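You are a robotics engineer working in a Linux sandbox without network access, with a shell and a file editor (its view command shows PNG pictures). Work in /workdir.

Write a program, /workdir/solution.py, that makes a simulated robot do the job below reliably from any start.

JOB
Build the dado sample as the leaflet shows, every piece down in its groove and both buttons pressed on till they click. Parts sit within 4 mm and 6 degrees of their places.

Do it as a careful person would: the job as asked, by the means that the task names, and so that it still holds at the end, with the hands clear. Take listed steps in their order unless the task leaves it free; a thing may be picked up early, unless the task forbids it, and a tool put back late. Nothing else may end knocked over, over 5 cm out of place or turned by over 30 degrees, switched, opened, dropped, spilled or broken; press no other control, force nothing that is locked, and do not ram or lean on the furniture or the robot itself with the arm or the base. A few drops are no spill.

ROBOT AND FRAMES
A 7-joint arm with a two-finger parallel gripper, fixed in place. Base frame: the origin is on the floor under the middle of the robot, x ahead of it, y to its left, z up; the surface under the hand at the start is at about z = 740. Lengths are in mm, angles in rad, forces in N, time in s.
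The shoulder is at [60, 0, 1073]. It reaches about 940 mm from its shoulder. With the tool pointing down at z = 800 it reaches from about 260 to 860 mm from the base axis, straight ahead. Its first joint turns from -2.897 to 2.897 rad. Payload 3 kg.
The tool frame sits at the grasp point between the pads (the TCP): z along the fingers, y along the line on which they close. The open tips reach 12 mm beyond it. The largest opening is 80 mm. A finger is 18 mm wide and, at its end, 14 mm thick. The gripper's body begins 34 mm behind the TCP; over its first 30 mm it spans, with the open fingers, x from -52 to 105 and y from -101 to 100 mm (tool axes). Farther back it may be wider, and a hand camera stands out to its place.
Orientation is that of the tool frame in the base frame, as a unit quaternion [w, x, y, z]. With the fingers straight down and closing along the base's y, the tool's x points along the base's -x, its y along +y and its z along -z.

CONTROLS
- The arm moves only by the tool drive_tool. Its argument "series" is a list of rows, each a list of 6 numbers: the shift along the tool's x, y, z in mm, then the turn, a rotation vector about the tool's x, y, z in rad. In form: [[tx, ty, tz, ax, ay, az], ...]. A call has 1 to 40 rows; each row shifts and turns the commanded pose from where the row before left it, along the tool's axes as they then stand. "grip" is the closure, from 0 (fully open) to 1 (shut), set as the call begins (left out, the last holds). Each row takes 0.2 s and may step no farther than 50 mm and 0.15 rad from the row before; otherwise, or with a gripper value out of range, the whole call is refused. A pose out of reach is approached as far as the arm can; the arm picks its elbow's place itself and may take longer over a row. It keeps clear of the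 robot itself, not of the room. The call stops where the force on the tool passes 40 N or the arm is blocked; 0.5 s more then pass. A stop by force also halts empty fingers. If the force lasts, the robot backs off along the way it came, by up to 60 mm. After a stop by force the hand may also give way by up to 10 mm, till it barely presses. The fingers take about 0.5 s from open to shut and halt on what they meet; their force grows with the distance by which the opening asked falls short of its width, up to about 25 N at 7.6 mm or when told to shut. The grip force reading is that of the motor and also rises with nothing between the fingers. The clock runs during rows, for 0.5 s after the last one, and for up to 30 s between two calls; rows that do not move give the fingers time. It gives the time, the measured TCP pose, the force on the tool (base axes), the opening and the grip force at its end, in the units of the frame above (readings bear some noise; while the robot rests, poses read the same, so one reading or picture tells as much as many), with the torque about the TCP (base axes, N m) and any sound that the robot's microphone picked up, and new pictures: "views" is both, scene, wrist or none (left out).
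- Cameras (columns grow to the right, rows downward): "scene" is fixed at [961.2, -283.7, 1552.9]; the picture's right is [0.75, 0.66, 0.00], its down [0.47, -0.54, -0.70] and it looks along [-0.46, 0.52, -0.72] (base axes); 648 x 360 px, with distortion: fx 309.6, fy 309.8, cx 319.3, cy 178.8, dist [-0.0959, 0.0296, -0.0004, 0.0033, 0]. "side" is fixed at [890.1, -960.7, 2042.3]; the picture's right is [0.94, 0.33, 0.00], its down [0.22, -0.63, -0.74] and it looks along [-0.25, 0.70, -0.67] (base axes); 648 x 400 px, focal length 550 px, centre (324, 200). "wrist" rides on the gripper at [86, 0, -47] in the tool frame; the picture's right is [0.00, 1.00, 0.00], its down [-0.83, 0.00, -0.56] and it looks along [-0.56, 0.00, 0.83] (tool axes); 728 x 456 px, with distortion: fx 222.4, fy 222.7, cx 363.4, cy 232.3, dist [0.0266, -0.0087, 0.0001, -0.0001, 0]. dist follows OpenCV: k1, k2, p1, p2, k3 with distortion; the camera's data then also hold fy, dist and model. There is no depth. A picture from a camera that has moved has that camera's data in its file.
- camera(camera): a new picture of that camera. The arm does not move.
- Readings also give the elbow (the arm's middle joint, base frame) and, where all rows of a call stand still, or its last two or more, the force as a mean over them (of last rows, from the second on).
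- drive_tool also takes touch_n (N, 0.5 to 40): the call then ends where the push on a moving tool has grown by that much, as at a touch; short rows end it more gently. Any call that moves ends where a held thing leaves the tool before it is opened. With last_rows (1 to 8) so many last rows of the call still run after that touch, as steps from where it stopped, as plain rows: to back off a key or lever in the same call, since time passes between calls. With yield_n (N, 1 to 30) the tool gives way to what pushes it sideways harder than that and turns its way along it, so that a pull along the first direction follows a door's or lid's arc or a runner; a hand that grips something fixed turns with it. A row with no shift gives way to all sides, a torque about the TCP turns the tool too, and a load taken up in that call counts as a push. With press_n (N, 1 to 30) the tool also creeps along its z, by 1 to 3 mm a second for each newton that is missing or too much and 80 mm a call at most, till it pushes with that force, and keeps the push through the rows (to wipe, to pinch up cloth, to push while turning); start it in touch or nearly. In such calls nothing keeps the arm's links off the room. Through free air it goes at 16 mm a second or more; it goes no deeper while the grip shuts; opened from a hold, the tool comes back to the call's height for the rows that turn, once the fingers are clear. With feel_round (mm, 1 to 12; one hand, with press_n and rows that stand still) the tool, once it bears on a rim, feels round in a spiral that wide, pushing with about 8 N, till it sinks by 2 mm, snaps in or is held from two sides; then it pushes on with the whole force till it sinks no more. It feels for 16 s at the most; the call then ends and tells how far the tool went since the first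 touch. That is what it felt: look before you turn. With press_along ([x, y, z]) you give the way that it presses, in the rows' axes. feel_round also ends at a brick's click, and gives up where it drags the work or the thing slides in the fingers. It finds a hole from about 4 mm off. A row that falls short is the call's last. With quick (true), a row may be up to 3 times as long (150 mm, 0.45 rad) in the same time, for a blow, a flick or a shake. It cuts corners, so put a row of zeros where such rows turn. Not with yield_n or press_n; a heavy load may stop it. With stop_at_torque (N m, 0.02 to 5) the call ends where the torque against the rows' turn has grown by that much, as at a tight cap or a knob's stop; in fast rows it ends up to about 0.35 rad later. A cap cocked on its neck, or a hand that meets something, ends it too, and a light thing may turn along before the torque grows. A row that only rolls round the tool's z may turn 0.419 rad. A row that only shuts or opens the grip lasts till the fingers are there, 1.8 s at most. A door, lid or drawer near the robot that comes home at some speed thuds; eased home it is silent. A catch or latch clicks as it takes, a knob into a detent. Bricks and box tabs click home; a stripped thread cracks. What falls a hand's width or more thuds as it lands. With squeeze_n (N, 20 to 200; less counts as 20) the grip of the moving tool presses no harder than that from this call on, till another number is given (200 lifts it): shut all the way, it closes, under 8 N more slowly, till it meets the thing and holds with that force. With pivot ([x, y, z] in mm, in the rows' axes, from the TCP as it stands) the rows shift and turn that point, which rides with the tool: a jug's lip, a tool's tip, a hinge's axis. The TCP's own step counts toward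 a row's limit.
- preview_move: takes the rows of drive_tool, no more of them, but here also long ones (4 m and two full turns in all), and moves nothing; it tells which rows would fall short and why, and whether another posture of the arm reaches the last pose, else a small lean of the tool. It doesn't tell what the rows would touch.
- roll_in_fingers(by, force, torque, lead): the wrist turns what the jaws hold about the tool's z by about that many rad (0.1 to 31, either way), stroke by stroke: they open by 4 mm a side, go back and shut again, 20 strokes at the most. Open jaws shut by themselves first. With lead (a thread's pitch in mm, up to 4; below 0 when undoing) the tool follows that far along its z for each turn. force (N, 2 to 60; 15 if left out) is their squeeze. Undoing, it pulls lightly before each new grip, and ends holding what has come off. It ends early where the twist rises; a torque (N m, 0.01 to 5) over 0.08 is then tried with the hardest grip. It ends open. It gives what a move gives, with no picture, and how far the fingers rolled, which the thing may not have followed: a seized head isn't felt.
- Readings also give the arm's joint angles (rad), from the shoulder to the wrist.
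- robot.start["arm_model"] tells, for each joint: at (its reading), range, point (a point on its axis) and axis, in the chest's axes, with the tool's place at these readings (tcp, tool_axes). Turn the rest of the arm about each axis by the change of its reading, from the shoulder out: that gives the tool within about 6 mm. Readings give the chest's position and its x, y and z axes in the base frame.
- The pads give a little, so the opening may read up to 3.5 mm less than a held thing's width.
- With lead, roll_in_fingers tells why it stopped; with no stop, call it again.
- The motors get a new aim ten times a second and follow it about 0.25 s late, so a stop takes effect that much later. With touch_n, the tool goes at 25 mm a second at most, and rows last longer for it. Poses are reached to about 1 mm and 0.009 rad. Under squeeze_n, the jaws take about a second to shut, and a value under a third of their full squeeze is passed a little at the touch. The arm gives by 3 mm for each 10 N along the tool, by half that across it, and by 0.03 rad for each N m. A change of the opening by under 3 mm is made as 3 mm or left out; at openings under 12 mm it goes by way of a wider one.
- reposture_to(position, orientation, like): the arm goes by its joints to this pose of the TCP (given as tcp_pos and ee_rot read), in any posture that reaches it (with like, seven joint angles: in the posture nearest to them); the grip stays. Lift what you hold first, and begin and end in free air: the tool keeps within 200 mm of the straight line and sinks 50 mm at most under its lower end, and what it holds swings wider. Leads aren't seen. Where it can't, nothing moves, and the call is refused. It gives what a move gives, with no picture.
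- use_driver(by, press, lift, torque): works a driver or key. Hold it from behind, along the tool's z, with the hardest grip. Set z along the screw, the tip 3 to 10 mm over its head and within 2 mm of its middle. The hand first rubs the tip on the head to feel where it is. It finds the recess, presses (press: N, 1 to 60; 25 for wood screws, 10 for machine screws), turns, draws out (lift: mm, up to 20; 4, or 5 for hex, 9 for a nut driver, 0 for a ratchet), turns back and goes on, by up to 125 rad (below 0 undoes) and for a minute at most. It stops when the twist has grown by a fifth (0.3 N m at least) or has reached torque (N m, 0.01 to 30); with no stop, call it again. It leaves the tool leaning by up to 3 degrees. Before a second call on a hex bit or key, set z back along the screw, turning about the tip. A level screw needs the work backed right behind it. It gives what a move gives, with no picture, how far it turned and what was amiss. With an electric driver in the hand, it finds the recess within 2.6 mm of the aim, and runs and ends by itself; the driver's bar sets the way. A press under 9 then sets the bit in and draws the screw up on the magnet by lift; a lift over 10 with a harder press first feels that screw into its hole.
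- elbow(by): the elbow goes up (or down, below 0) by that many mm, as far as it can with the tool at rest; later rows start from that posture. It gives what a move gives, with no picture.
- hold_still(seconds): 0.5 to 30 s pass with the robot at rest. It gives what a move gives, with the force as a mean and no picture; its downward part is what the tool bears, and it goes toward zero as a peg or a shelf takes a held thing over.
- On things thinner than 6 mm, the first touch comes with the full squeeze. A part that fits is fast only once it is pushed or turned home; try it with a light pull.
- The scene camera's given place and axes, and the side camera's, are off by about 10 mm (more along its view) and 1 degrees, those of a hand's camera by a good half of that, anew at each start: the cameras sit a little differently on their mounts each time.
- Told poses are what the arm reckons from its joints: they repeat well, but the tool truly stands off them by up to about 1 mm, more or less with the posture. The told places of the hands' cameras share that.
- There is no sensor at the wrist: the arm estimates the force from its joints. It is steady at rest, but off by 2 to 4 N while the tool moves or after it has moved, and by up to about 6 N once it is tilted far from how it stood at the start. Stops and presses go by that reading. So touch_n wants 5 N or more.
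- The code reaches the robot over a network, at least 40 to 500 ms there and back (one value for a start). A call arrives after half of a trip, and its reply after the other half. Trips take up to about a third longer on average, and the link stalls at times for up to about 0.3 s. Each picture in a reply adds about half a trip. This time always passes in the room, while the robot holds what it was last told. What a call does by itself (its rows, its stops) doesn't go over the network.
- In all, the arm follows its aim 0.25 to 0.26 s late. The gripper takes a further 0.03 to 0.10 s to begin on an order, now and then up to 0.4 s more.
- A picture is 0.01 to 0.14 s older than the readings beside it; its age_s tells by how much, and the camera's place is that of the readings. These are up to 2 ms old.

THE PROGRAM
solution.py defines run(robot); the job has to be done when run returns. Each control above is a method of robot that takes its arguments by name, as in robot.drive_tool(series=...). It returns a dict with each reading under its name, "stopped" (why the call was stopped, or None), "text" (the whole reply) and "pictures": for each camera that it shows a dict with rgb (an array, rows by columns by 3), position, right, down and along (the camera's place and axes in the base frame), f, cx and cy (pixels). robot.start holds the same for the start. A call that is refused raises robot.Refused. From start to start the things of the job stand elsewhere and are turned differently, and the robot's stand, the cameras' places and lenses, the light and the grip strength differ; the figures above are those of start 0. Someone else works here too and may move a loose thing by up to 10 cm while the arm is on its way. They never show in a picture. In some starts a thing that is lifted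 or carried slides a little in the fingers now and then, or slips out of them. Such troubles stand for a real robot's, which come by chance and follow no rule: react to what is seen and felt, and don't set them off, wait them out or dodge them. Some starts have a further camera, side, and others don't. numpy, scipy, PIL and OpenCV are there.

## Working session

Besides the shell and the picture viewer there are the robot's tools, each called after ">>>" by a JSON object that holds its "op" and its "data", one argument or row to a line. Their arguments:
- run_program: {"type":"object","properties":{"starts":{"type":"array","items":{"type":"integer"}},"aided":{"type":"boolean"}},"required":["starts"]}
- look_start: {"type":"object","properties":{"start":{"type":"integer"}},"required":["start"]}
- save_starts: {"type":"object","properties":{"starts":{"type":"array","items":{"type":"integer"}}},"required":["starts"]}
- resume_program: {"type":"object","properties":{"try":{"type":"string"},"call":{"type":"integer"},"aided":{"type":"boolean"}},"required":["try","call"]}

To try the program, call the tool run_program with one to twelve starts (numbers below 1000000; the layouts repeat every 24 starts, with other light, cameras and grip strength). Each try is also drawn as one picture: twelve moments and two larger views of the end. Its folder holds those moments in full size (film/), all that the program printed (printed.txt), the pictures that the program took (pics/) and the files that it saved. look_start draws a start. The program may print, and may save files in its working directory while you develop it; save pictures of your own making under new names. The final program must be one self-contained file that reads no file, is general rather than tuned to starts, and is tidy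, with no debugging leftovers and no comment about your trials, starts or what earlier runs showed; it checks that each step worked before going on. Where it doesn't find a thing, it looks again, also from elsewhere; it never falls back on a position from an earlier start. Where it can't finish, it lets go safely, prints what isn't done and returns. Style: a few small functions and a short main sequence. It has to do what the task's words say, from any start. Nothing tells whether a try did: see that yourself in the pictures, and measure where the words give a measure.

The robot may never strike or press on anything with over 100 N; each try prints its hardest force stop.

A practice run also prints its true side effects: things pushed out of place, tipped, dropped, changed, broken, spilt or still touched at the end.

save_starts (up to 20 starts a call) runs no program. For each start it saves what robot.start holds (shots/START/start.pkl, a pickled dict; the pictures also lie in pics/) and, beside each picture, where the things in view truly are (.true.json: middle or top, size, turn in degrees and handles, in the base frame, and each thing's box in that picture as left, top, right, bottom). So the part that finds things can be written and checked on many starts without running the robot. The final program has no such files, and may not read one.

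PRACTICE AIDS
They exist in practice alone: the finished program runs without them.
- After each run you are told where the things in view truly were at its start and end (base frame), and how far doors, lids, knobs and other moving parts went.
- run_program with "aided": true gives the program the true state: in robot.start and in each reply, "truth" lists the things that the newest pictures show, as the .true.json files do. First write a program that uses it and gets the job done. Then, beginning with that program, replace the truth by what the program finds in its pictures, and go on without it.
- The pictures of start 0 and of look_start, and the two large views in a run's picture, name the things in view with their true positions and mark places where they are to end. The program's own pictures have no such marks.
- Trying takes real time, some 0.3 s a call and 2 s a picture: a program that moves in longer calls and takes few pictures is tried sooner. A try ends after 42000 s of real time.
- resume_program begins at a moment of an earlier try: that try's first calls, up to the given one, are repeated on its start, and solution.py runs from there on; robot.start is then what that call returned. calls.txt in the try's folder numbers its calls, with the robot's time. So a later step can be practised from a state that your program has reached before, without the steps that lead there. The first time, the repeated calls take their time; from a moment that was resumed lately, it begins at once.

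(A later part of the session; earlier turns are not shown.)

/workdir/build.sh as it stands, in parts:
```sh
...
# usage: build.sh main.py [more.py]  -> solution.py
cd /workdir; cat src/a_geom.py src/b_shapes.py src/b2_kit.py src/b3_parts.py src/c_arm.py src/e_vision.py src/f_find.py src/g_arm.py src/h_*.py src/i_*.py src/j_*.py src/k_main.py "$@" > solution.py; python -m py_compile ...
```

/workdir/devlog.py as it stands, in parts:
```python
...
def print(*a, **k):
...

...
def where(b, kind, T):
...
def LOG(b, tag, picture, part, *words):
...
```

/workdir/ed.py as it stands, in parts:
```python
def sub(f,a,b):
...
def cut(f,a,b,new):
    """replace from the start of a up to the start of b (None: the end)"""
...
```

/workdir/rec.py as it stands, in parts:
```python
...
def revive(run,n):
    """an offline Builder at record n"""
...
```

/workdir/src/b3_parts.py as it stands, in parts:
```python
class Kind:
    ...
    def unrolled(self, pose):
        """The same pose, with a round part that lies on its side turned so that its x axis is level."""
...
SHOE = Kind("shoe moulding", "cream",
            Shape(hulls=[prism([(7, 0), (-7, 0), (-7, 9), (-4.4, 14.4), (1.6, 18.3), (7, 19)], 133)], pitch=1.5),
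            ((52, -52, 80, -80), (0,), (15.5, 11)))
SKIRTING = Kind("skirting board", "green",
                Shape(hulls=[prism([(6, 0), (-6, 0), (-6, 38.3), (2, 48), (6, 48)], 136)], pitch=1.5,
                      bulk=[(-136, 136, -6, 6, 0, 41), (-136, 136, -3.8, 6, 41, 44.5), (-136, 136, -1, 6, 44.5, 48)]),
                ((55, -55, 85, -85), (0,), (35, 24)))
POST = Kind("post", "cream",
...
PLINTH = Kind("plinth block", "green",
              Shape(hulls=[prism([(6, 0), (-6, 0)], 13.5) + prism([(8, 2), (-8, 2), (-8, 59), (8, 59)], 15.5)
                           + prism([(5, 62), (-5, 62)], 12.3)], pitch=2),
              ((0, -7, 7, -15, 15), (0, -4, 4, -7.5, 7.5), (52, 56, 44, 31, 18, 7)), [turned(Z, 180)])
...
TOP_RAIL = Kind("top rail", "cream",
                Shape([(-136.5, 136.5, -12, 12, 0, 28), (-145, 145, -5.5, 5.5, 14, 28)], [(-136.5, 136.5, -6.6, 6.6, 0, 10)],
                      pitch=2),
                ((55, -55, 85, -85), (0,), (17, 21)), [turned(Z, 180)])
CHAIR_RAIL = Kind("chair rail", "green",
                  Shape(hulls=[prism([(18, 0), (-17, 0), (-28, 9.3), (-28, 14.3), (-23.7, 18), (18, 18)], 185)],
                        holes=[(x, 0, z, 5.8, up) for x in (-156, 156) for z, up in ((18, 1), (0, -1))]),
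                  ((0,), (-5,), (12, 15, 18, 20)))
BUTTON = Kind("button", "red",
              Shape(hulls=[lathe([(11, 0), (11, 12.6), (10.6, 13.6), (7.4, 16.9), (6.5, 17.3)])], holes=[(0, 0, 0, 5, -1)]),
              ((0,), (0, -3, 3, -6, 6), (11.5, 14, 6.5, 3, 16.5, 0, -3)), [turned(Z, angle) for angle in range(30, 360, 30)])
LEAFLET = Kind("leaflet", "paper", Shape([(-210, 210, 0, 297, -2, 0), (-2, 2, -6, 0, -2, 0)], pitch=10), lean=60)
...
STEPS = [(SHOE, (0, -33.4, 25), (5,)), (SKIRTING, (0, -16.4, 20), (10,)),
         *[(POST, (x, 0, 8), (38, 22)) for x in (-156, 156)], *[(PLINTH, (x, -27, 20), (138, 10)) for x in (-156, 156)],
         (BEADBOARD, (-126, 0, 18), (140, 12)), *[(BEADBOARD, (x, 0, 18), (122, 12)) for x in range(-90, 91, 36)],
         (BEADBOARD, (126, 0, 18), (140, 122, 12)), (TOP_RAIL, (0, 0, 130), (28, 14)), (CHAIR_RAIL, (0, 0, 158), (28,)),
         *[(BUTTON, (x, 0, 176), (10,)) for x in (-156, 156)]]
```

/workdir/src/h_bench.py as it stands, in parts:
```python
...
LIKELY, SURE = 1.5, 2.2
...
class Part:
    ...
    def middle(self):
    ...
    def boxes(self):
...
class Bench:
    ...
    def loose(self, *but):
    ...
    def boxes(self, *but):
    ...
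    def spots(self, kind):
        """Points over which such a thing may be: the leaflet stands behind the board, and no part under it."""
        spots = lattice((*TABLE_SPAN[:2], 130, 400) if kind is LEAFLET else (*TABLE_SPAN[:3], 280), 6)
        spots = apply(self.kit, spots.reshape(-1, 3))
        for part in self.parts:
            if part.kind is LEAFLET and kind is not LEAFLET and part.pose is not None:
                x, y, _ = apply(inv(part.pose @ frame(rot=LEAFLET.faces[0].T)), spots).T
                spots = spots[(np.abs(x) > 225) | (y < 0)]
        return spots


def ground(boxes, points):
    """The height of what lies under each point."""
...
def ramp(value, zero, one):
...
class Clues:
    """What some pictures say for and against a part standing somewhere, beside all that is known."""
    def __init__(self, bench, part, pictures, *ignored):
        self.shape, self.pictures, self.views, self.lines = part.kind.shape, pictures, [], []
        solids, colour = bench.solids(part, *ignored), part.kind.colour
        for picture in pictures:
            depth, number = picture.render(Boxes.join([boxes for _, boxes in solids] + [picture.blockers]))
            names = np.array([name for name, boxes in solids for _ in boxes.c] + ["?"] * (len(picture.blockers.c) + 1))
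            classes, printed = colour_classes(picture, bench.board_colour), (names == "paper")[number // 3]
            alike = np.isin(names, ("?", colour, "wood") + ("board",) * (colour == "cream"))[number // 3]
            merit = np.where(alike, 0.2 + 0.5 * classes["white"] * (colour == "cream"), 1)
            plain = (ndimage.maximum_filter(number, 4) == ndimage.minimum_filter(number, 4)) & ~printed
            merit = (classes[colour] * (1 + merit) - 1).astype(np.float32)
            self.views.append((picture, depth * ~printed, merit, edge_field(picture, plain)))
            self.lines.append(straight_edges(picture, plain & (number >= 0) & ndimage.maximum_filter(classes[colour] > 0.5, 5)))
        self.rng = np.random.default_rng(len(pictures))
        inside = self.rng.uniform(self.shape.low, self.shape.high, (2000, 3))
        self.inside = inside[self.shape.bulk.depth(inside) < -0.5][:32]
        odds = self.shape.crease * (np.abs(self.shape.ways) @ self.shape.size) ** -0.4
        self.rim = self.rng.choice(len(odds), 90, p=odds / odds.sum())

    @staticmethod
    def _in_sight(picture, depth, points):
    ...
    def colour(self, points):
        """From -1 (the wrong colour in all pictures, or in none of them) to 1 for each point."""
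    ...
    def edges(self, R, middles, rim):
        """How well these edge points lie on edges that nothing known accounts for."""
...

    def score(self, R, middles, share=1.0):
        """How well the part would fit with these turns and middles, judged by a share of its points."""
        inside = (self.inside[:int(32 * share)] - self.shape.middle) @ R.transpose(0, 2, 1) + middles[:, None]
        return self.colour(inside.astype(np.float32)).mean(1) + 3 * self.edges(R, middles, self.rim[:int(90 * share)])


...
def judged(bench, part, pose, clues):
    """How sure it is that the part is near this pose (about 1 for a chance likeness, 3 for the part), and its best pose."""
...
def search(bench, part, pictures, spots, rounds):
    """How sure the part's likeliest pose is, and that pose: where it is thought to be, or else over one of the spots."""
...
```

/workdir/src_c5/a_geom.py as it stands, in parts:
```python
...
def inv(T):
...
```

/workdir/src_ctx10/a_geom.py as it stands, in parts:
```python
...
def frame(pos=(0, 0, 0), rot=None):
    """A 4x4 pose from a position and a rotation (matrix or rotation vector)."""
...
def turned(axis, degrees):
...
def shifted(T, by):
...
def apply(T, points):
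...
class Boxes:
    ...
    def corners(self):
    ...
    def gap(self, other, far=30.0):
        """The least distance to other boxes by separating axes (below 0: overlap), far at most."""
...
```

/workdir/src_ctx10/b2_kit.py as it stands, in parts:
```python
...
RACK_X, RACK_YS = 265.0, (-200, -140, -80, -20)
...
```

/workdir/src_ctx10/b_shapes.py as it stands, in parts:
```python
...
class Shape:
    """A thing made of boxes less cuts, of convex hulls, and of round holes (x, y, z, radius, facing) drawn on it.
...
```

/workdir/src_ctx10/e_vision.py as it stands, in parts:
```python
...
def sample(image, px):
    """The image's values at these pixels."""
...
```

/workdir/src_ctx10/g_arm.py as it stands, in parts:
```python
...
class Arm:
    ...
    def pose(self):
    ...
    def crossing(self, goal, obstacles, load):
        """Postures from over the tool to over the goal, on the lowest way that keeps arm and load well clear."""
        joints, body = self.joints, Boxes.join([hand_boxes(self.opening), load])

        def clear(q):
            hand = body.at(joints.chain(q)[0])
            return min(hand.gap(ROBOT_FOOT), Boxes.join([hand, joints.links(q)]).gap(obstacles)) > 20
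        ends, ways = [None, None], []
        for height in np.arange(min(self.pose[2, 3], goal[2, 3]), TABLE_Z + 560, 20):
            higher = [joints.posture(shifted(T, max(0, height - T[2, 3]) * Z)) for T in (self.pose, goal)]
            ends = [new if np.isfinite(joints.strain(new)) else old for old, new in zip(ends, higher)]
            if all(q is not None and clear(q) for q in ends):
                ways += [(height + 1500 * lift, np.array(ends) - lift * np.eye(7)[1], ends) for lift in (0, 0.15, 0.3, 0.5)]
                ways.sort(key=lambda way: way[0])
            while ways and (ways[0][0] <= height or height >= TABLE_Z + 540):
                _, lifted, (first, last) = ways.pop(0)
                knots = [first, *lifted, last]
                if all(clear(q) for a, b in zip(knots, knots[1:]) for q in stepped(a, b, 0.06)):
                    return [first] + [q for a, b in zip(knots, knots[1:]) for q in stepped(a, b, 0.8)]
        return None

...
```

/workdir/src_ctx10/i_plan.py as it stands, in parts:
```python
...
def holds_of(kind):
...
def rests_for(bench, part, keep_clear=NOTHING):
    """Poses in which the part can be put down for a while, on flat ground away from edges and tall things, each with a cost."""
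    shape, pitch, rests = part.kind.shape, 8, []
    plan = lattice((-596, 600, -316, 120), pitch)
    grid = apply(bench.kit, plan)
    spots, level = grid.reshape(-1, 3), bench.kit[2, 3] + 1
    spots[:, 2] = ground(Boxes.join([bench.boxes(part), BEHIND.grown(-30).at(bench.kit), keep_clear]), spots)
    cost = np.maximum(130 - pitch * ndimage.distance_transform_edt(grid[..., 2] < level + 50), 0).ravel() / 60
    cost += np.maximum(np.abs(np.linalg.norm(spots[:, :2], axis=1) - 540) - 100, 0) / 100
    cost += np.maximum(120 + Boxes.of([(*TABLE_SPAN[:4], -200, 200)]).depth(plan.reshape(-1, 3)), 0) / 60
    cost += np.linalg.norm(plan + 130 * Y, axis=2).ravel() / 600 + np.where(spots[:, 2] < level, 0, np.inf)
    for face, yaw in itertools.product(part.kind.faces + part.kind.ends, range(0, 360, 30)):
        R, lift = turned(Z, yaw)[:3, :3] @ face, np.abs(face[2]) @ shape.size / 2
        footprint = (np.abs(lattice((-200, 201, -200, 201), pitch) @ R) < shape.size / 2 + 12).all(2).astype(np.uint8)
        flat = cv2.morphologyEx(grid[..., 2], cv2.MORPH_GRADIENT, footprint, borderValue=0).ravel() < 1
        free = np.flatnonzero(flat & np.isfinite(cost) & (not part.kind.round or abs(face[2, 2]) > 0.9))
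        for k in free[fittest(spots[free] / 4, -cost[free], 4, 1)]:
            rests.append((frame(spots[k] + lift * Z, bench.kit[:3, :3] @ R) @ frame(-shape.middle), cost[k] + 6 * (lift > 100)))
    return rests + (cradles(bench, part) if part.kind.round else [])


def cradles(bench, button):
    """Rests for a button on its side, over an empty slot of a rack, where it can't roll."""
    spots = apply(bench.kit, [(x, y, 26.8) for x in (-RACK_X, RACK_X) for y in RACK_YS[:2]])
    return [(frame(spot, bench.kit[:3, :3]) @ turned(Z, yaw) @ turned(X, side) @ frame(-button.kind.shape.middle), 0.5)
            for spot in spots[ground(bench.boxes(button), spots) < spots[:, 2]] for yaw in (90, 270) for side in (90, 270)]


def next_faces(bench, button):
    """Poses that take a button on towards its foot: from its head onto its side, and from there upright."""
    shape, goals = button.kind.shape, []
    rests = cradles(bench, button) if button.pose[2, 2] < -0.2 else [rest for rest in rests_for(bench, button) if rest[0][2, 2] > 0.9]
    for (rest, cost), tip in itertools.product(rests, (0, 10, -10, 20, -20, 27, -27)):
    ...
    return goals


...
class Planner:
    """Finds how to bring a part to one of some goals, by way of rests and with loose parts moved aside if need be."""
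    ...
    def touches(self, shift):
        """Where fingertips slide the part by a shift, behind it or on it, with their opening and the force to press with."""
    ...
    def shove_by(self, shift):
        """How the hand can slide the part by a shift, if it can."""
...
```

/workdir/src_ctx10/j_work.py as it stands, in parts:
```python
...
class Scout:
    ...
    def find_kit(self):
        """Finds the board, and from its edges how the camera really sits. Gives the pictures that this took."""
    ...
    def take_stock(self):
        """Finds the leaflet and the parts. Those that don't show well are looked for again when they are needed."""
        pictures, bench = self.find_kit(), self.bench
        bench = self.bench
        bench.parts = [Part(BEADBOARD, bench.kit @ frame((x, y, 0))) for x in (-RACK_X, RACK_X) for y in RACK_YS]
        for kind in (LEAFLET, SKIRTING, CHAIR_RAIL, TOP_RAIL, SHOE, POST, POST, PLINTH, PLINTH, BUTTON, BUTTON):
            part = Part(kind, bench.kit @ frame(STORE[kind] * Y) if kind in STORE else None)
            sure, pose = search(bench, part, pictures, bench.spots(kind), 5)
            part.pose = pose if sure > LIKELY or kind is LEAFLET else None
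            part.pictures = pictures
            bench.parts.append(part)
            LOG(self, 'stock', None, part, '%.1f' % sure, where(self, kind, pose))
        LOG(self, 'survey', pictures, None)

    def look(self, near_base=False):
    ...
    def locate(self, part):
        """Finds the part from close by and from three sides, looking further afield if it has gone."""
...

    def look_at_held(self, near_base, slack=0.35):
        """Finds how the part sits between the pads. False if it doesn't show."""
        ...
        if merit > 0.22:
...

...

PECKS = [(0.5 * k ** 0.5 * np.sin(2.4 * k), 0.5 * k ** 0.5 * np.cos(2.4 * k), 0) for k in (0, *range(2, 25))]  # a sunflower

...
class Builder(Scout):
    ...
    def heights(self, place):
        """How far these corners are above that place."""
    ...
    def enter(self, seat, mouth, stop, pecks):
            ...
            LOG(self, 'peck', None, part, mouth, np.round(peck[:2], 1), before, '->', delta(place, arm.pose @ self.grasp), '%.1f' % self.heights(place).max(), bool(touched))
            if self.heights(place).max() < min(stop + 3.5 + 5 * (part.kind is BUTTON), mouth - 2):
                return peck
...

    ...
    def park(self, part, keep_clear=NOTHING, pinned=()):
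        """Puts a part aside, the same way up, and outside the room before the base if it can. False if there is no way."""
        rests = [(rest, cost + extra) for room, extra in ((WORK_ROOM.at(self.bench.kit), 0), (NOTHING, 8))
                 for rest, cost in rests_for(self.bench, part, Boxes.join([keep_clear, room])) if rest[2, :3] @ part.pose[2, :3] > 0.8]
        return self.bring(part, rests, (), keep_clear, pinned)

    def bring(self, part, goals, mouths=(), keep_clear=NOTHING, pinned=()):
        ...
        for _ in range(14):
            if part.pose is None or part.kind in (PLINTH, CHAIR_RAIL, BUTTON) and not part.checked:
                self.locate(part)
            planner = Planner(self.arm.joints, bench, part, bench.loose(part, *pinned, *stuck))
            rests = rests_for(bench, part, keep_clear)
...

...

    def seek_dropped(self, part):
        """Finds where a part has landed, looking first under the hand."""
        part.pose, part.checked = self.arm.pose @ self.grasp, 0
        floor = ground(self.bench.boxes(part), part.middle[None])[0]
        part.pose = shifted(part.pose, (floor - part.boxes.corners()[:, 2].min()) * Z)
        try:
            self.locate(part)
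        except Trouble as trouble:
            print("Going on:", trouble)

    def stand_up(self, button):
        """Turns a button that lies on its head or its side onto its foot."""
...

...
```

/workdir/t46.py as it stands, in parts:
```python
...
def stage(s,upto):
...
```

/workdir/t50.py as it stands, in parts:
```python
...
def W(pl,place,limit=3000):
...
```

```bash
cd /workdir; python - <<'E'
from ed import *
sub('h_bench.py','''    def score(self, R, middles, share=1.0):
        """How well the part would fit with these turns and middles, judged by a share of its points."""
        inside = (self.inside[:int(32 * share)] - self.shape.middle) @ R.transpose(0, 2, 1) + middles[:, None]
        return self.colour(inside.astype(np.float32)).mean(1) + 3 * self.edges(R, middles, self.rim[:int(90 * share)])
''','''    def spill(self, R, middles):
        """How much of the part's colour is left over just outside its outline."""
        cage, spills = self.cage, []
        offsets, *faces = (v @ R.transpose(0, 2, 1) for v in (cage.points, cage.face_a, cage.face_b))
        for picture, depth, merit, _ in self.views:
            px, seen, to_eye = self._in_sight(picture, depth + 20, (offsets + middles[:, None]).astype(np.float32))
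            seen &= np.multiply(*(np.einsum("...i,...i", face, to_eye) for face in faces)) < 0
            spills.append((seen * ramp(sample(merit, px), 0.25, 1)).sum(1) / (seen.sum(1) + 1))
        return np.mean(spills, 0)

    def score(self, R, middles, share=1.0):
        """How well the part would fit with these turns and middles, judged by a share of its points."""
        inside = (self.inside[:int(32 * share)] - self.shape.middle) @ R.transpose(0, 2, 1) + middles[:, None]
        score = self.colour(inside.astype(np.float32)).mean(1) + 3 * self.edges(R, middles, self.rim[:int(90 * share)])
        return score - 2 * self.spill(R, middles) if share == 1 else score
''')
sub('h_bench.py','''        self.rim = self.rng.choice(len(odds), 90, p=odds / odds.sum())
''','''        self.rim = self.rng.choice(len(odds), 90, p=odds / odds.sum())
        self.cage = Shape([np.outer(self.shape.size / 2 + 3, (-1, 1))], pitch=self.shape.size.sum() / 12)
''')
E
export OMP_NUM_THREADS=1; python t61.py | grep -o "true.*\|best.*" | paste - -; python t55.py 0 & python t55.py 1; wait
```

```text
true [1.52] 0.59	best [1.46 1.3  1.09 0.88 0.59]
true [1.72] 0.66	best [1.64 1.45 1.14 0.96 0.66]
true [1.56] 0.63	best [1.49 1.31 1.05 0.86 0.62]
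true [1.5] 0.51	best [1.37 1.25 1.04 0.85 0.59]
030_start12 97 beadb n3 sure 2.22 off 0.3 same True up [-0.02 -0.96  0.26] gap -1.5  3s
030_start12 100 beadb n3 sure 2.22 off 0.4 same True up [-0.03 -0.97  0.25] gap -1.1  3s
030_start16 73 beadb n3 sure 2.59 off 0.4 same True up [ 0.04  1.   -0.  ] gap -0.7  3s
030_start15 54 beadb n3 sure 2.12 off 11.4 same False up [ 0.07  0.75 -0.66] gap -2.2  6s
030_start16 33 post n3 sure 3.19 off 0.1 same True up [-1.  0. -0.] gap 0.0  4s
030_start16 76 beadb n3 sure 2.38 off 0.5 same True up [-0.02 -1.    0.  ] gap 0.2  3s
029_start1 56 plint n3 sure 3.53 off 0.0 same True up [ 0. -1.  0.] gap -0.1  2s
030_start11 30 shoe  n3 sure 2.75 off 0.0 same True up [0. 0. 1.] gap -0.1  3s
030_start16 79 beadb n3 sure 2.33 off 0.3 same True up [-0.   -1.    0.01] gap 0.1  3s
030_start12 128 beadb n3 sure 2.70 off 3.1 same False up [-0. -1.  0.] gap -0.2  3s
```

```bash
cd /workdir; python t56.py 2,8
```

```text
030_start15 54 2.115342261765379 [ 0.07  0.75 -0.66] [609.3 410.2 796. ] [606. 400. 792.]
030_start12 128 2.6966527741984634 [-0. -1.  0.] [575.8 223.6 757.4] [573.6 221.4 757.5]
```

View /workdir/v/z.png

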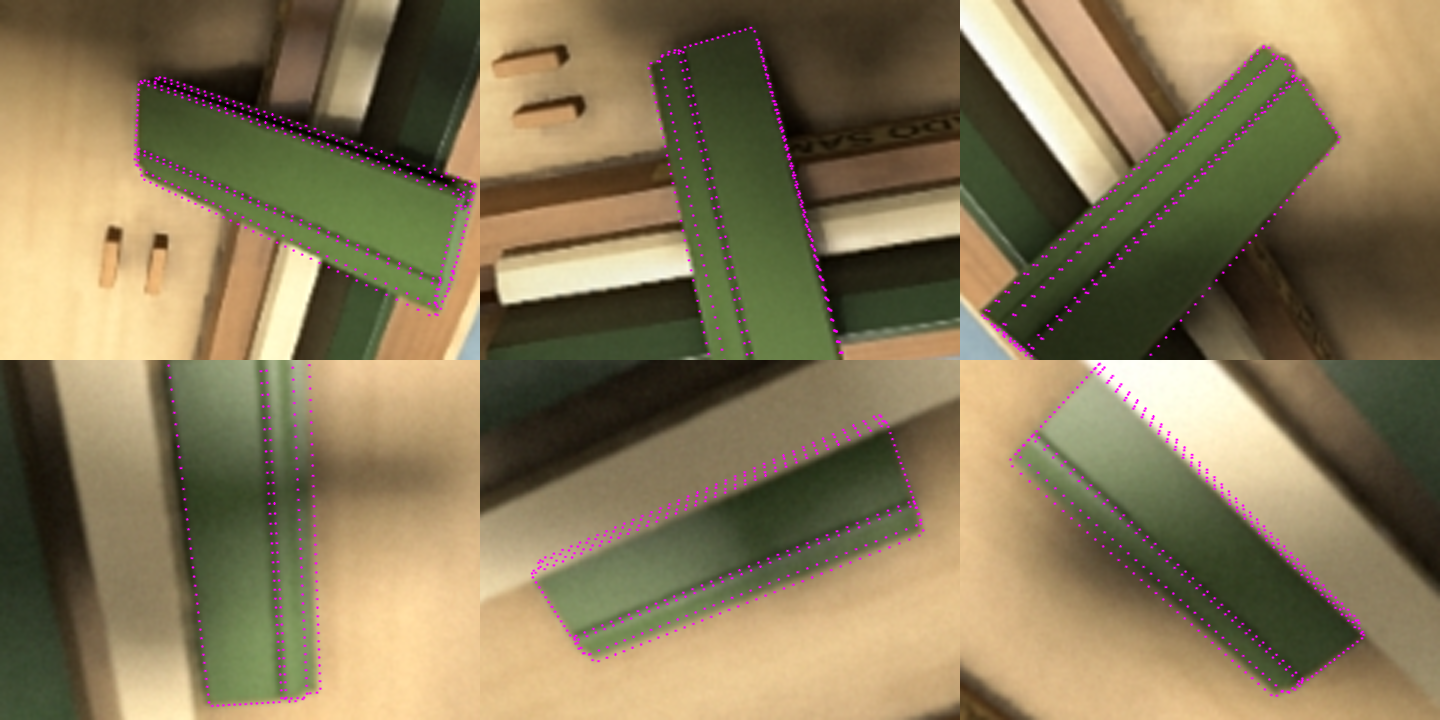

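```bash
cd /workdir; python - <<'E'
from ed import *
sub('h_bench.py','(np.abs(x) > 225)','(np.abs(x) > 270)')
sub('j_work.py','''        """Finds the leaflet and the parts. Those that don't show well are looked for again when they are needed."""
        pictures, bench = self.find_kit(), self.bench
        bench = self.bench
''','''        """Finds the leaflet and the parts, and has a closer look at those that don't show well."""
        pictures, doubtful = self.find_kit(), []
        bench = self.bench
''')
sub('j_work.py','''            sure, pose = search(bench, part, pictures, bench.spots(kind), 5)
            part.pose = pose if sure > LIKELY or kind is LEAFLET else None
            part.pictures = pictures
            bench.parts.append(part)
            LOG(self, 'stock', None, part, '%.1f' % sure, where(self, kind, pose))
        LOG(self, 'survey', pictures, None)
''','''            (sure, part.pose), part.pictures = search(bench, part, pictures, bench.spots(kind), 4), pictures
            bench.parts.append(part)
            doubtful += [part] * (sure < LIKELY + 0.3 and kind is not LEAFLET)
            LOG(self, 'stock', None, part, '%.1f' % sure, where(self, kind, part.pose))
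        LOG(self, 'survey', pictures, None)
        self.locate_all(doubtful)

    def locate_all(self, parts):
        """Parts that aren't found now are looked for again when they are needed."""
        for part in parts:
            try:
                self.locate(part)
            except Trouble as trouble:
                print("Going on:", trouble)
''')
cut('j_work.py','    def seek_dropped(','    def stand_up(','''    def seek_dropped(self, part):
        """Finds where a part has landed, looking first under the hand, and whatever it has knocked away."""
        bench, part.pose, part.checked = self.bench, self.arm.pose @ self.grasp, 0
        floor = ground(bench.boxes(part), part.middle[None])[0]
        part.pose = shifted(part.pose, (floor - part.boxes.corners()[:, 2].min()) * Z)
        near = [other for other in bench.loose(part) if other.boxes.gap(part.boxes, 130) < 130]
        self.locate_all([part])
        self.locate_all([other for other in near if judged(bench, other, other.pose, Clues(bench, other, part.pictures))[0] < LIKELY])

''')
sub('j_work.py','''            if self.heights(place).max() < min(stop + 3.5 + 5 * (part.kind is BUTTON), mouth - 2):''','''            if self.heights(place).max() < min(stop + 10, mouth - 2.5):''')
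E
cat > t62.py <<'E'
from t50 import *
B,part,p=revive('030_start17',16);b=B.bench;J=B.arm.joints
print(part.middle,J.points[1],(inv(b.kit)@part.pose).round(1))
pl=Planner(J,b,part,b.loose(part))
for like in part.kind.alike[::2]: print('  at',W(pl,part.pose@like))
for s in (20,40,75):
  for a in range(0,360,45): 
    sh=s*turned(Z,a)[:3,0];print(s,a,[(q[0].round(),q[1:]) for q in pl.touches(sh)] if s==20 else '',bool(pl.shove_by(sh)))
E
python t62.py; grep -h "peck butto\|peck shoe" runs/030_start*/log.txt | awk '{print $4,$(NF-1),$NF}' | sort | uniq -c | tr '\n' ';'
```

```text
[ 898.68 -314.56  748.64] [  60.3    0.  1072.9] [[  0.9  -0.3  -0.  165.6]
 [  0.3   0.9   0.  128.3]
 [  0.   -0.    1.  -11.9]
 [  0.    0.    0.    1. ]]
  at {}
  at {}
  at {}
  at {}
  at {}
  at {}
20 0 [(array([ 899., -315.,  757.]), (0, 7)), (array([ 904., -315.,  757.]), (0, 7))] False
20 45 [(array([ 899., -315.,  757.]), (0, 7)), (array([ 903., -311.,  757.]), (0, 7))] False
20 90 [(array([ 899., -315.,  757.]), (0, 7)), (array([ 899., -310.,  757.]), (0, 7))] False
20 135 [(array([ 899., -315.,  757.]), (0, 7)), (array([ 895., -311.,  757.]), (0, 7))] False
20 180 [(array([ 899., -315.,  757.]), (0, 7)), (array([ 894., -315.,  757.]), (0, 7))] False
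20 225 [(array([ 899., -315.,  757.]), (0, 7)), (array([ 895., -319.,  757.]), (0, 7))] False
20 270 [(array([ 899., -315.,  757.]), (0, 7)), (array([ 899., -320.,  757.]), (0, 7))] False
20 315 [(array([ 899., -315.,  757.]), (0, 7)), (array([ 903., -319.,  757.]), (0, 7))] False
40 0  False
40 45  False
40 90  False
40 135  False
40 180  False
40 225  False
40 270  False
40 315  False
75 0  False
75 45  False
75 90  False
75 135  False
75 180  False
75 225  False
75 270  False
75 315  False
      1 butto 0.7 True;      1 butto 1.3 True;      2 butto 1.4 True;      2 butto 1.5 True;      1 butto 1.6 True;      1 butto 1.7 True;      1 butto 1.8 True;      1 butto 1.9 True;      1 butto 2.0 True;      3 butto 2.2 True;      2 butto 2.3 True;      1 butto 2.4 True;      1 butto 2.5 True;      1 shoe 0.0 True;      3 shoe 0.1 True;      1 shoe 0.2 True;      1 shoe 0.3 True;      1 shoe 0.4 True;      3 shoe 0.6 True;      1 shoe 0.7 True;      1 shoe 5.1 True;      1 shoe 6.9 True;
```

```bash
cd /workdir; python - <<'E'
from ed import *
sub('j_work.py','min(stop + 10, mouth - 2.5)','min(stop + 6 if stop else 10, mouth - 2.5)')
sub('j_work.py','range(2, 25)','range(2, 18)')
sub('g_arm.py','ends, ways = [None, None], []','ends, ways = [np.array(self.reply["joint angles"]), None], []')
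sub('j_work.py','''            if part.pose is None or part.kind in (PLINTH, CHAIR_RAIL, BUTTON) and not part.checked:
                self.locate(part)
            planner''','''            self.make_sure(part)
            planner''')
sub('j_work.py','''False if there is no way."""
        rests = [''','''False if there is no way."""
        self.make_sure(part)
        rests = [''')
sub('j_work.py','''    def look_at_held(''','''    def make_sure(self, part):
        """Locates a part that is lost, or that looks much the same either way up and hasn't been seen from close by."""
        if part.pose is None or part.kind in (PLINTH, CHAIR_RAIL, BUTTON) and not part.checked:
            self.locate(part)

    def look_at_held(''')
E
cat > t63.py <<'E'
from t48 import *
from t50 import W
def case(seed):
    rng=np.random.default_rng(seed);s=int(rng.integers(24));n=int(rng.choice([0,1,2,3,4,4,5,5,6,8,10,12,13,14,15,16,17]))
    K,b,J=stage(s,n);kind,g,mouths=STEPS[n];goal=K@frame(g)
    p=min((p for p in b.loose() if p.kind is kind),key=lambda p:np.linalg.norm(p.middle-goal[:3,3]),default=None)
    p.pose=kind.unrolled((moved if seed%3==0 else dropped)(b,p,rng,p.middle));return K,b,J,p,goal
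if __name__=='__main__':
  for k in (SHOE,SKIRTING,TOP_RAIL,CHAIR_RAIL): print(k.name,[f[2].round().tolist() for f in k.faces],[f[2].round().tolist() for f in k.ends],len(holds_of(k)))
  for seed in map(int,sys.argv[1:]):
    K,b,J,p,goal=case(seed);pl=Planner(J,b,p,b.loose(p));print(seed,p.kind.name,p.pose[2,:3].round(1),apply(inv(K),p.middle).round())
    print(' at',W(pl,p.pose));print(' goal',W(pl,goal))
    rs=[r for r in rests_for(b,p) if abs(r[0][2,0])>.9];print(len(rs))
    for r,c in sorted(rs,key=lambda r:r[1])[:3]: print(' end',apply(inv(K),r[:3,3]).round(),round(c,1),W(pl,r))
E
python t63.py 113 53 17
```

```text
shoe moulding [[0.0, 0.0, 1.0], [0.0, -1.0, -0.0]] [[-1.0, 0.0, 0.0], [1.0, 0.0, -0.0]] 96
skirting board [[0.0, 0.0, 1.0], [0.0, 1.0, 0.0], [0.0, -1.0, -0.0]] [[-1.0, 0.0, 0.0], [1.0, 0.0, -0.0]] 64
top rail [[0.0, 0.0, 1.0], [0.0, 1.0, 0.0], [0.0, 0.0, -1.0], [0.0, -1.0, -0.0]] [] 88
chair rail [[0.0, 0.0, 1.0], [0.0, 0.0, -1.0], [0.0, -1.0, -0.0]] [[-1.0, 0.0, 0.0], [1.0, 0.0, -0.0]] 88
113 skirting board [ 0.  -0.9  0.3] [ -34. -107.   18.]
 at {'hit': 16}
 goal {'w12 l0': 4, 'hit': 20}
96
 end [ -20. -132.  136.] 6.0 {'hit': 4, 'reach': 3, 'w12 l-63B': 1, 'w48 l90': 2, 'w12 l90B': 3, 'w12 l90': 3}
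 end [ -17. -144.  136.] 6.0 {'hit': 5, 'w48 l-63': 1, 'w48 l90': 4, 'w12 l90B': 2, 'w12 l90': 4}
 end [  17. -144.  136.] 6.0 {'hit': 5, 'reach': 1, 'w48 l90': 4, 'w12 l90': 4, 'w12 l90B': 2}
53 shoe moulding [-0. -1.  0.] [   5. -129.    7.]
 at {'hit': 16}
 goal {'w14 l0': 4, 'hit': 32}
96
 end [ -14. -140.  133.] 6.0 {'w14 l-55': 1, 'reach': 4, 'w14 l-63B': 2, 'hit': 5, 'w14 l90B': 4, 'w14 l90': 4}
 end [  -4. -145.  133.] 6.0 {'w14 l-55B': 1, 'hit': 8, 'w19 l-63BB': 1, 'reach': 1, 'w14 l90': 4, 'w19 l90': 2, 'w14 l90B': 4}
 end [  -1. -148.  133.] 6.0 {'hit': 5, 'reach': 2, 'w19 l-63B': 1, 'w19 l90B': 1, 'w14 l90': 4, 'w19 l90': 3}
17 chair rail [-0. -0. -1.] [  28. -262.    9.]
 at {'hit': 24}
 goal {'w46 l0': 8, 'w46 l10': 8, 'w46 l-10': 8, 'w46 l20': 8, 'w46 l27': 8, 'w46 l-20': 2, 'w46 l35': 6}
96
 end [ -13. -151.  185.] 6.0 {'w46 l-55': 3, 'reach': 16, 'w46 l-63': 4, 'w46 l-70': 4, 'w46 l80': 7, 'w46 l70': 1, 'w46 l-80': 4, 'w46 l90': 8, 'w46 l-90': 4}
 end [ -14. -156.  185.] 6.0 {'w46 l-55': 3, 'reach': 18, 'w46 l-63': 4, 'w46 l-70': 4, 'w46 l80': 5, 'w46 l70': 1, 'w18 l-80': 1, 'w46 l-80': 2, 'w46 l90': 4, 'hit': 10, 'w18 l-90': 1, 'w18 l90': 1}
 end [ -13. -161.  185.] 6.0 {'w46 l-55': 2, 'reach': 23, 'w18 l-80': 1, 'hit': 2, 'w18 l90': 1, 'w18 l-90': 1}
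```

```bash
cd /workdir; python - <<'E'
from ed import *
sub('b3_parts.py','((52, -52, 80, -80), (0,), (15.5, 11))','((52, -52, 80, -80), (-3.5,), (15.5, 11))')
sub('b3_parts.py','((55, -55, 85, -85), (0,), (35, 24))','((55, -55, 85, -85), (-4.5, 4.5), (35, 24))')
sub('b3_parts.py','((55, -55, 85, -85), (0,), (17, 21))','((55, -55, 85, -85), (-4, 4), (17, 21, 9))')
sub('b3_parts.py','((0,), (-5,), (12, 15, 18, 20))','((0,), (-5,), (12, 15, 18, 20, 6, 0))')
sub('i_plan.py','return rests + (cradles(bench, part) if part.kind.round else [])','return rests + cradles(bench, part)')
cut('i_plan.py','def cradles(','def next_faces(','''def cradles(bench, part):
    """Rests over the racks' empty slots: for a button on its side, where it can't roll, and for the top rail on a tenon."""
    if part.kind not in (BUTTON, TOP_RAIL):
        return []
    height, axis, yaws, cost = (26.8, X, (90, 270), 0.5) if part.kind is BUTTON else (154.5, Y, (0, 180), 6)
    spots = apply(bench.kit, [(x, y, height) for x in (-RACK_X, RACK_X) for y in RACK_YS[:2]])
    return [(frame(spot, bench.kit[:3, :3]) @ turned(Z, yaw) @ turned(axis, side) @ frame(-part.kind.shape.middle), cost)
            for spot in spots[ground(bench.boxes(part), spots) < bench.kit[2, 3] + 19] for yaw in yaws for side in (90, 270)]


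''')
E
export OMP_NUM_THREADS=1; grep -h NONE f1.txt f2.txt | awk '{print $1}' | sort -n | tr '\n' ',' | sed 's/,$//' > none.txt; A=$(cut -d, -f1-25 none.txt); B=$(cut -d, -f26- none.txt); (python t48.py $A > o1.txt 2>&1 & python t48.py $B > o2.txt 2>&1; wait); cat o1.txt o2.txt | cut -c1-200
```

```text
4 s17 n17 dr butto [201. 126.   0.] up [ 1.  0. -0.] r 905 NONE button [201. 126.   0.]| 2
5 s16 n14 dr top r [  -8. -167.   12.] up [-0.  1. -0.] r 462 top 27/-63@265,-200|top -63/27 1
7 s22 n10 dr beadb [324. -53.  23.] up [-0. -1.  0.] r 819 NONE beadboard [324. -53.  23.]| 2
8 s17 n4 dr plint [-460.   57.    3.] up [-0.1  1.  -0.1] r 825 DRAG0 l25 (-70,-28)|bea 0/0@331,-203|pli 35/35 g1.9@-475,-204|pli 45/-45@-28,-139|pli -35/-35 48
17 s17 n15 dr chair [  28. -262.    9.] up [-0. -0. -1.] r 481 cha -10/80@-4,-155|cha -63/27 3
20 s21 n4 dr plint [-309. -295.   -3.] up [0. 1. 0.] r 413 DRAG0 l0 (-2,-10)|bea 0/0@107,-283|bea 0/0@-404,4|pli 0/0@-388,-203|pli 55/-35 24
31 s13 n16 dr butto [-388.  -39.   11.] up [ 0. -1.  0.] r 632 PUSH0 l0 (-19,7)|but 45/-18@3,-163 15
35 s2 n4 dr plint [-387. -129.   14.] up [-0.4 -0.9  0. ] r 596 DRAG0 l25 (5,-9)|bea 0/0@340,-196|pli 0/0@-403,-148|pli -27/63 g1.6@-3,-140|pli -35/-35 44
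46 s12 n16 dr butto [-309. -292.    1.] up [-1.  0.  0.] r 397 but 10/10 g1.5@-264,-200|but -27/36@4,-156 12
50 s18 n14 dr top r [ -32. -181.   12.] up [-0. -1.  0.] r 547 top 27/-63@-264,-199|top -63/27 1
53 s18 n0 dr shoe  [   5. -129.    7.] up [-0. -1.  0.] r 602 ski 0/0@-444,-283|sho 0/90 g1.2@3,-139|sho 90/0 g1.5 3
61 s10 n5 dr plint [180. 108.  -3.] up [0. 1. 0.] r 748 DRAG0 l0 (74,10)|bea 0/-0@-412,-179|pli 10/10@403,-187|pli 55/-35 37
64 s12 n17 dr butto [ 152. -100.   11.] up [-0.  1. -0.] r 680 but 20/20@-264,-200|but -27/36@-3,-156 10
67 s18 n5 dr plint [ 141. -117.   14.] up [ 0.4 -0.9 -0. ] r 642 PUSH0 l0 (3,-10)|bea -0/-0@403,-203|pli -10/-10@-475,-204|pli 45/-45 14
68 s11 n6 dr beadb [-242.   50.   13.] up [-0.4  0.9 -0.1] r 681 NONE beadboard [-242.   50.   13.]| 2
70 s15 n5 dr plint [427.  33.   8.] up [ 0.  1. -0.] r 902 NONE plinth block [427.  33.   8.]| 2
74 s4 n16 dr butto [-298. -281.    0.] up [ 1.  0. -0.] r 467 but 0/0 g1.2@265,-140|but -20/43@-4,-163 9
76 s13 n14 dr top r [  -6. -167.   12.] up [-0.  1. -0.] r 484 top 27/-63@265,-199|top -63/27 1
77 s1 n14 dr top r [ -24. -194.   12.] up [-0. -1.  0.] r 434 top 27/-63@265,-200|top -63/27 1
82 s17 n17 dr butto [88. 78.  0.] up [0. 1. 0.] r 822 NONE button [88. 78.  0.]| 3
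85 s17 n0 dr shoe  [   1. -146.   22.] up [ 0.1 -0.9 -0.4] r 583 PUSH80 l0 (1,10)|ski 0/0@-492,-187|sho 0/90 g1.5@-28,-139|sho 90/0 g1.5 3
88 s12 n3 dr post [361. -33.  38.] up [-1.   0.  -0.1] r 859 NONE post [361. -33.  38.]| 2
98 s8 n17 dr butto [197. -74.  11.] up [-0. -1.  0.] r 796 but -20/-20@-264,-200|but -10/53@-36,-187 10
106 s13 n17 dr butto [543. -35.   1.] up [0. 1. 0.] r 918 NONE button [543. -35.   1.]| 2
108 s0 n15 mo chair [   2. -299.   -2.] up [-0. -0.  1.] r 345 PUSH80 l0 (0,-10) 1
109 s13 n8 dr beadb [-327. -157.   13.] up [-0.3  0.9 -0. ] r 501 DRAG0 l45 (-2,-10)|bea 20/-70 g1.9@3,-155 4
110 s14 n16 dr butto [-406. -116.   11.] up [0. 1. 0.] r 548 PUSH0 l0 (-6,-8)|but 35/-28@3,-156 6
113 s6 n1 dr skirt [ -34. -107.   18.] up [ 0.  -0.9  0.3] r 524 top 0/0@444,-283|ski 20/90 g1.2@4,-131|ski 90/0 g2.0 3
122 s20 n15 dr chair [  59. -252.   12.] up [ 0.  -0.1 -1. ] r 377 cha 36/-55@-4,-155|cha -63/27 1
124 s21 n14 dr top r [  13. -182.   14.] up [-0. -0. -1.] r 525 top 0/90 g2.0@-265,-139|top -63/27 1
129 s13 n5 mo plint [389.  90.  20.] up [ 0. -0.  1.] r 902 NONE plinth block [389.  90.  20.]| 2
139 s10 n5 dr plint [203.  92.  -3.] up [ 0. -1. -0.] r 737 DRAG0 l0 (3,10)|bea 0/0@-108,-219|bea -0/-0@491,-203|pli 35/35@-380,-155|pli 55/-35 15
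143 s22 n5 dr plint [ 525. -214.   -3.] up [0. 1. 0.] r 866 DRAG0 l25 (-60,-45)|bea -0/-0@-99,-283|pli 0/0@-403,-147|pli 45/-45 g1.9 24
144 s7 n14 mo top r [ -23. -200.   14.] up [-0.  0.  1.] r 492 PUSH80 l0 (0,10) 3
146 s21 n14 dr top r [  14. -184.   12.] up [-0. -1.  0.] r 524 top 27/-63 g1.4@-265,-199|top -63/27 1
147 s1 n17 mo butto [251. 112.  -3.] up [0. 0. 1.] r 801 DRAG0 l25 (0,20)|but 45/45 g1.3 41
149 s7 n1 dr skirt [ 16. -86.  19.] up [-0.  1. -0.] r 597 DRAG0 l0 (-1,-50)|PUSH0 l0 (-75,1)|bea 0/0@451,-203|ski 0/90 g1.3@-4,-131|ski 90/0 6
150 s12 n0 mo shoe  [ -54. -157.    9.] up [ 0. -0.  1.] r 542 DRAG0 l0 (-32,0)|bea 0/0@-451,-180 5
152 s16 n3 dr post [314. 160.   7.] up [ 1.  0. -0.] r 870 NONE post [314. 160.   7.]| 4
159 s21 n14 mo top r [ -51. -127.   14.] up [-0.  0.  1.] r 562 DRAG0 l0 (-10,0)|top 10/10 g1.2 1
162 s12 n1 mo skirt [ -12. -153.   24.] up [ 0. -0.  1.] r 559 PUSH80 l0 (0,10) 3
167 s18 n1 dr skirt [ 16. -89.  19.] up [-0. -1.  0.] r 643 DRAG0 l0 (-2,-50)|PUSH0 l0 (75,-4)|bea -0/-0@-372,-203|pli -10/-10@-204,-227|ski 0/90 g1.4@3,-139|ski 90/0 g2.0 11
170 s19 n14 dr top r [  14. -140.   20.] up [ 0.   1.  -0.2] r 541 top 26/-63@265,-200|top -63/27 1
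171 s19 n1 mo skirt [ -32. -154.   24.] up [0. 0. 1.] r 523 PUSH80 l0 (0,10) 3
173 s19 n1 dr skirt [  -5. -126.   13.] up [ 0.   1.  -0.3] r 552 PUSH80 l0 (0,-10)|DRAG0 l0 (-75,1)|bea 0/0@-531,-243|ski 0/90 g1.6@4,-131|ski 90/-0 g2.0 7
181 s16 n14 dr top r [ -20. -204.   25.] up [ 0.1 -0.9 -0.3] r 425 top 35/-63@265,-200|top -63/27 1
188 s10 n1 dr skirt [  8. -91.  19.] up [-0. -1.  0.] r 538 DRAG0 l0 (2,-50)|DRAG0 l0 (75,4)|bea 0/-0@-452,-203|ski 0/90 g1.6@-4,-131|ski 90/-0 g2.0 6
193 s15 n6 dr beadb [-224.  -42.   19.] up [-0.5  0.9 -0. ] r 705 NONE beadboard [-224.  -42.   19.]| 2
196 s6 n15 dr chair [ -77. -300.   19.] up [ 0.  -1.  -0.1] r 328 NONE chair rail [ -77. -300.   19.]| 0
```

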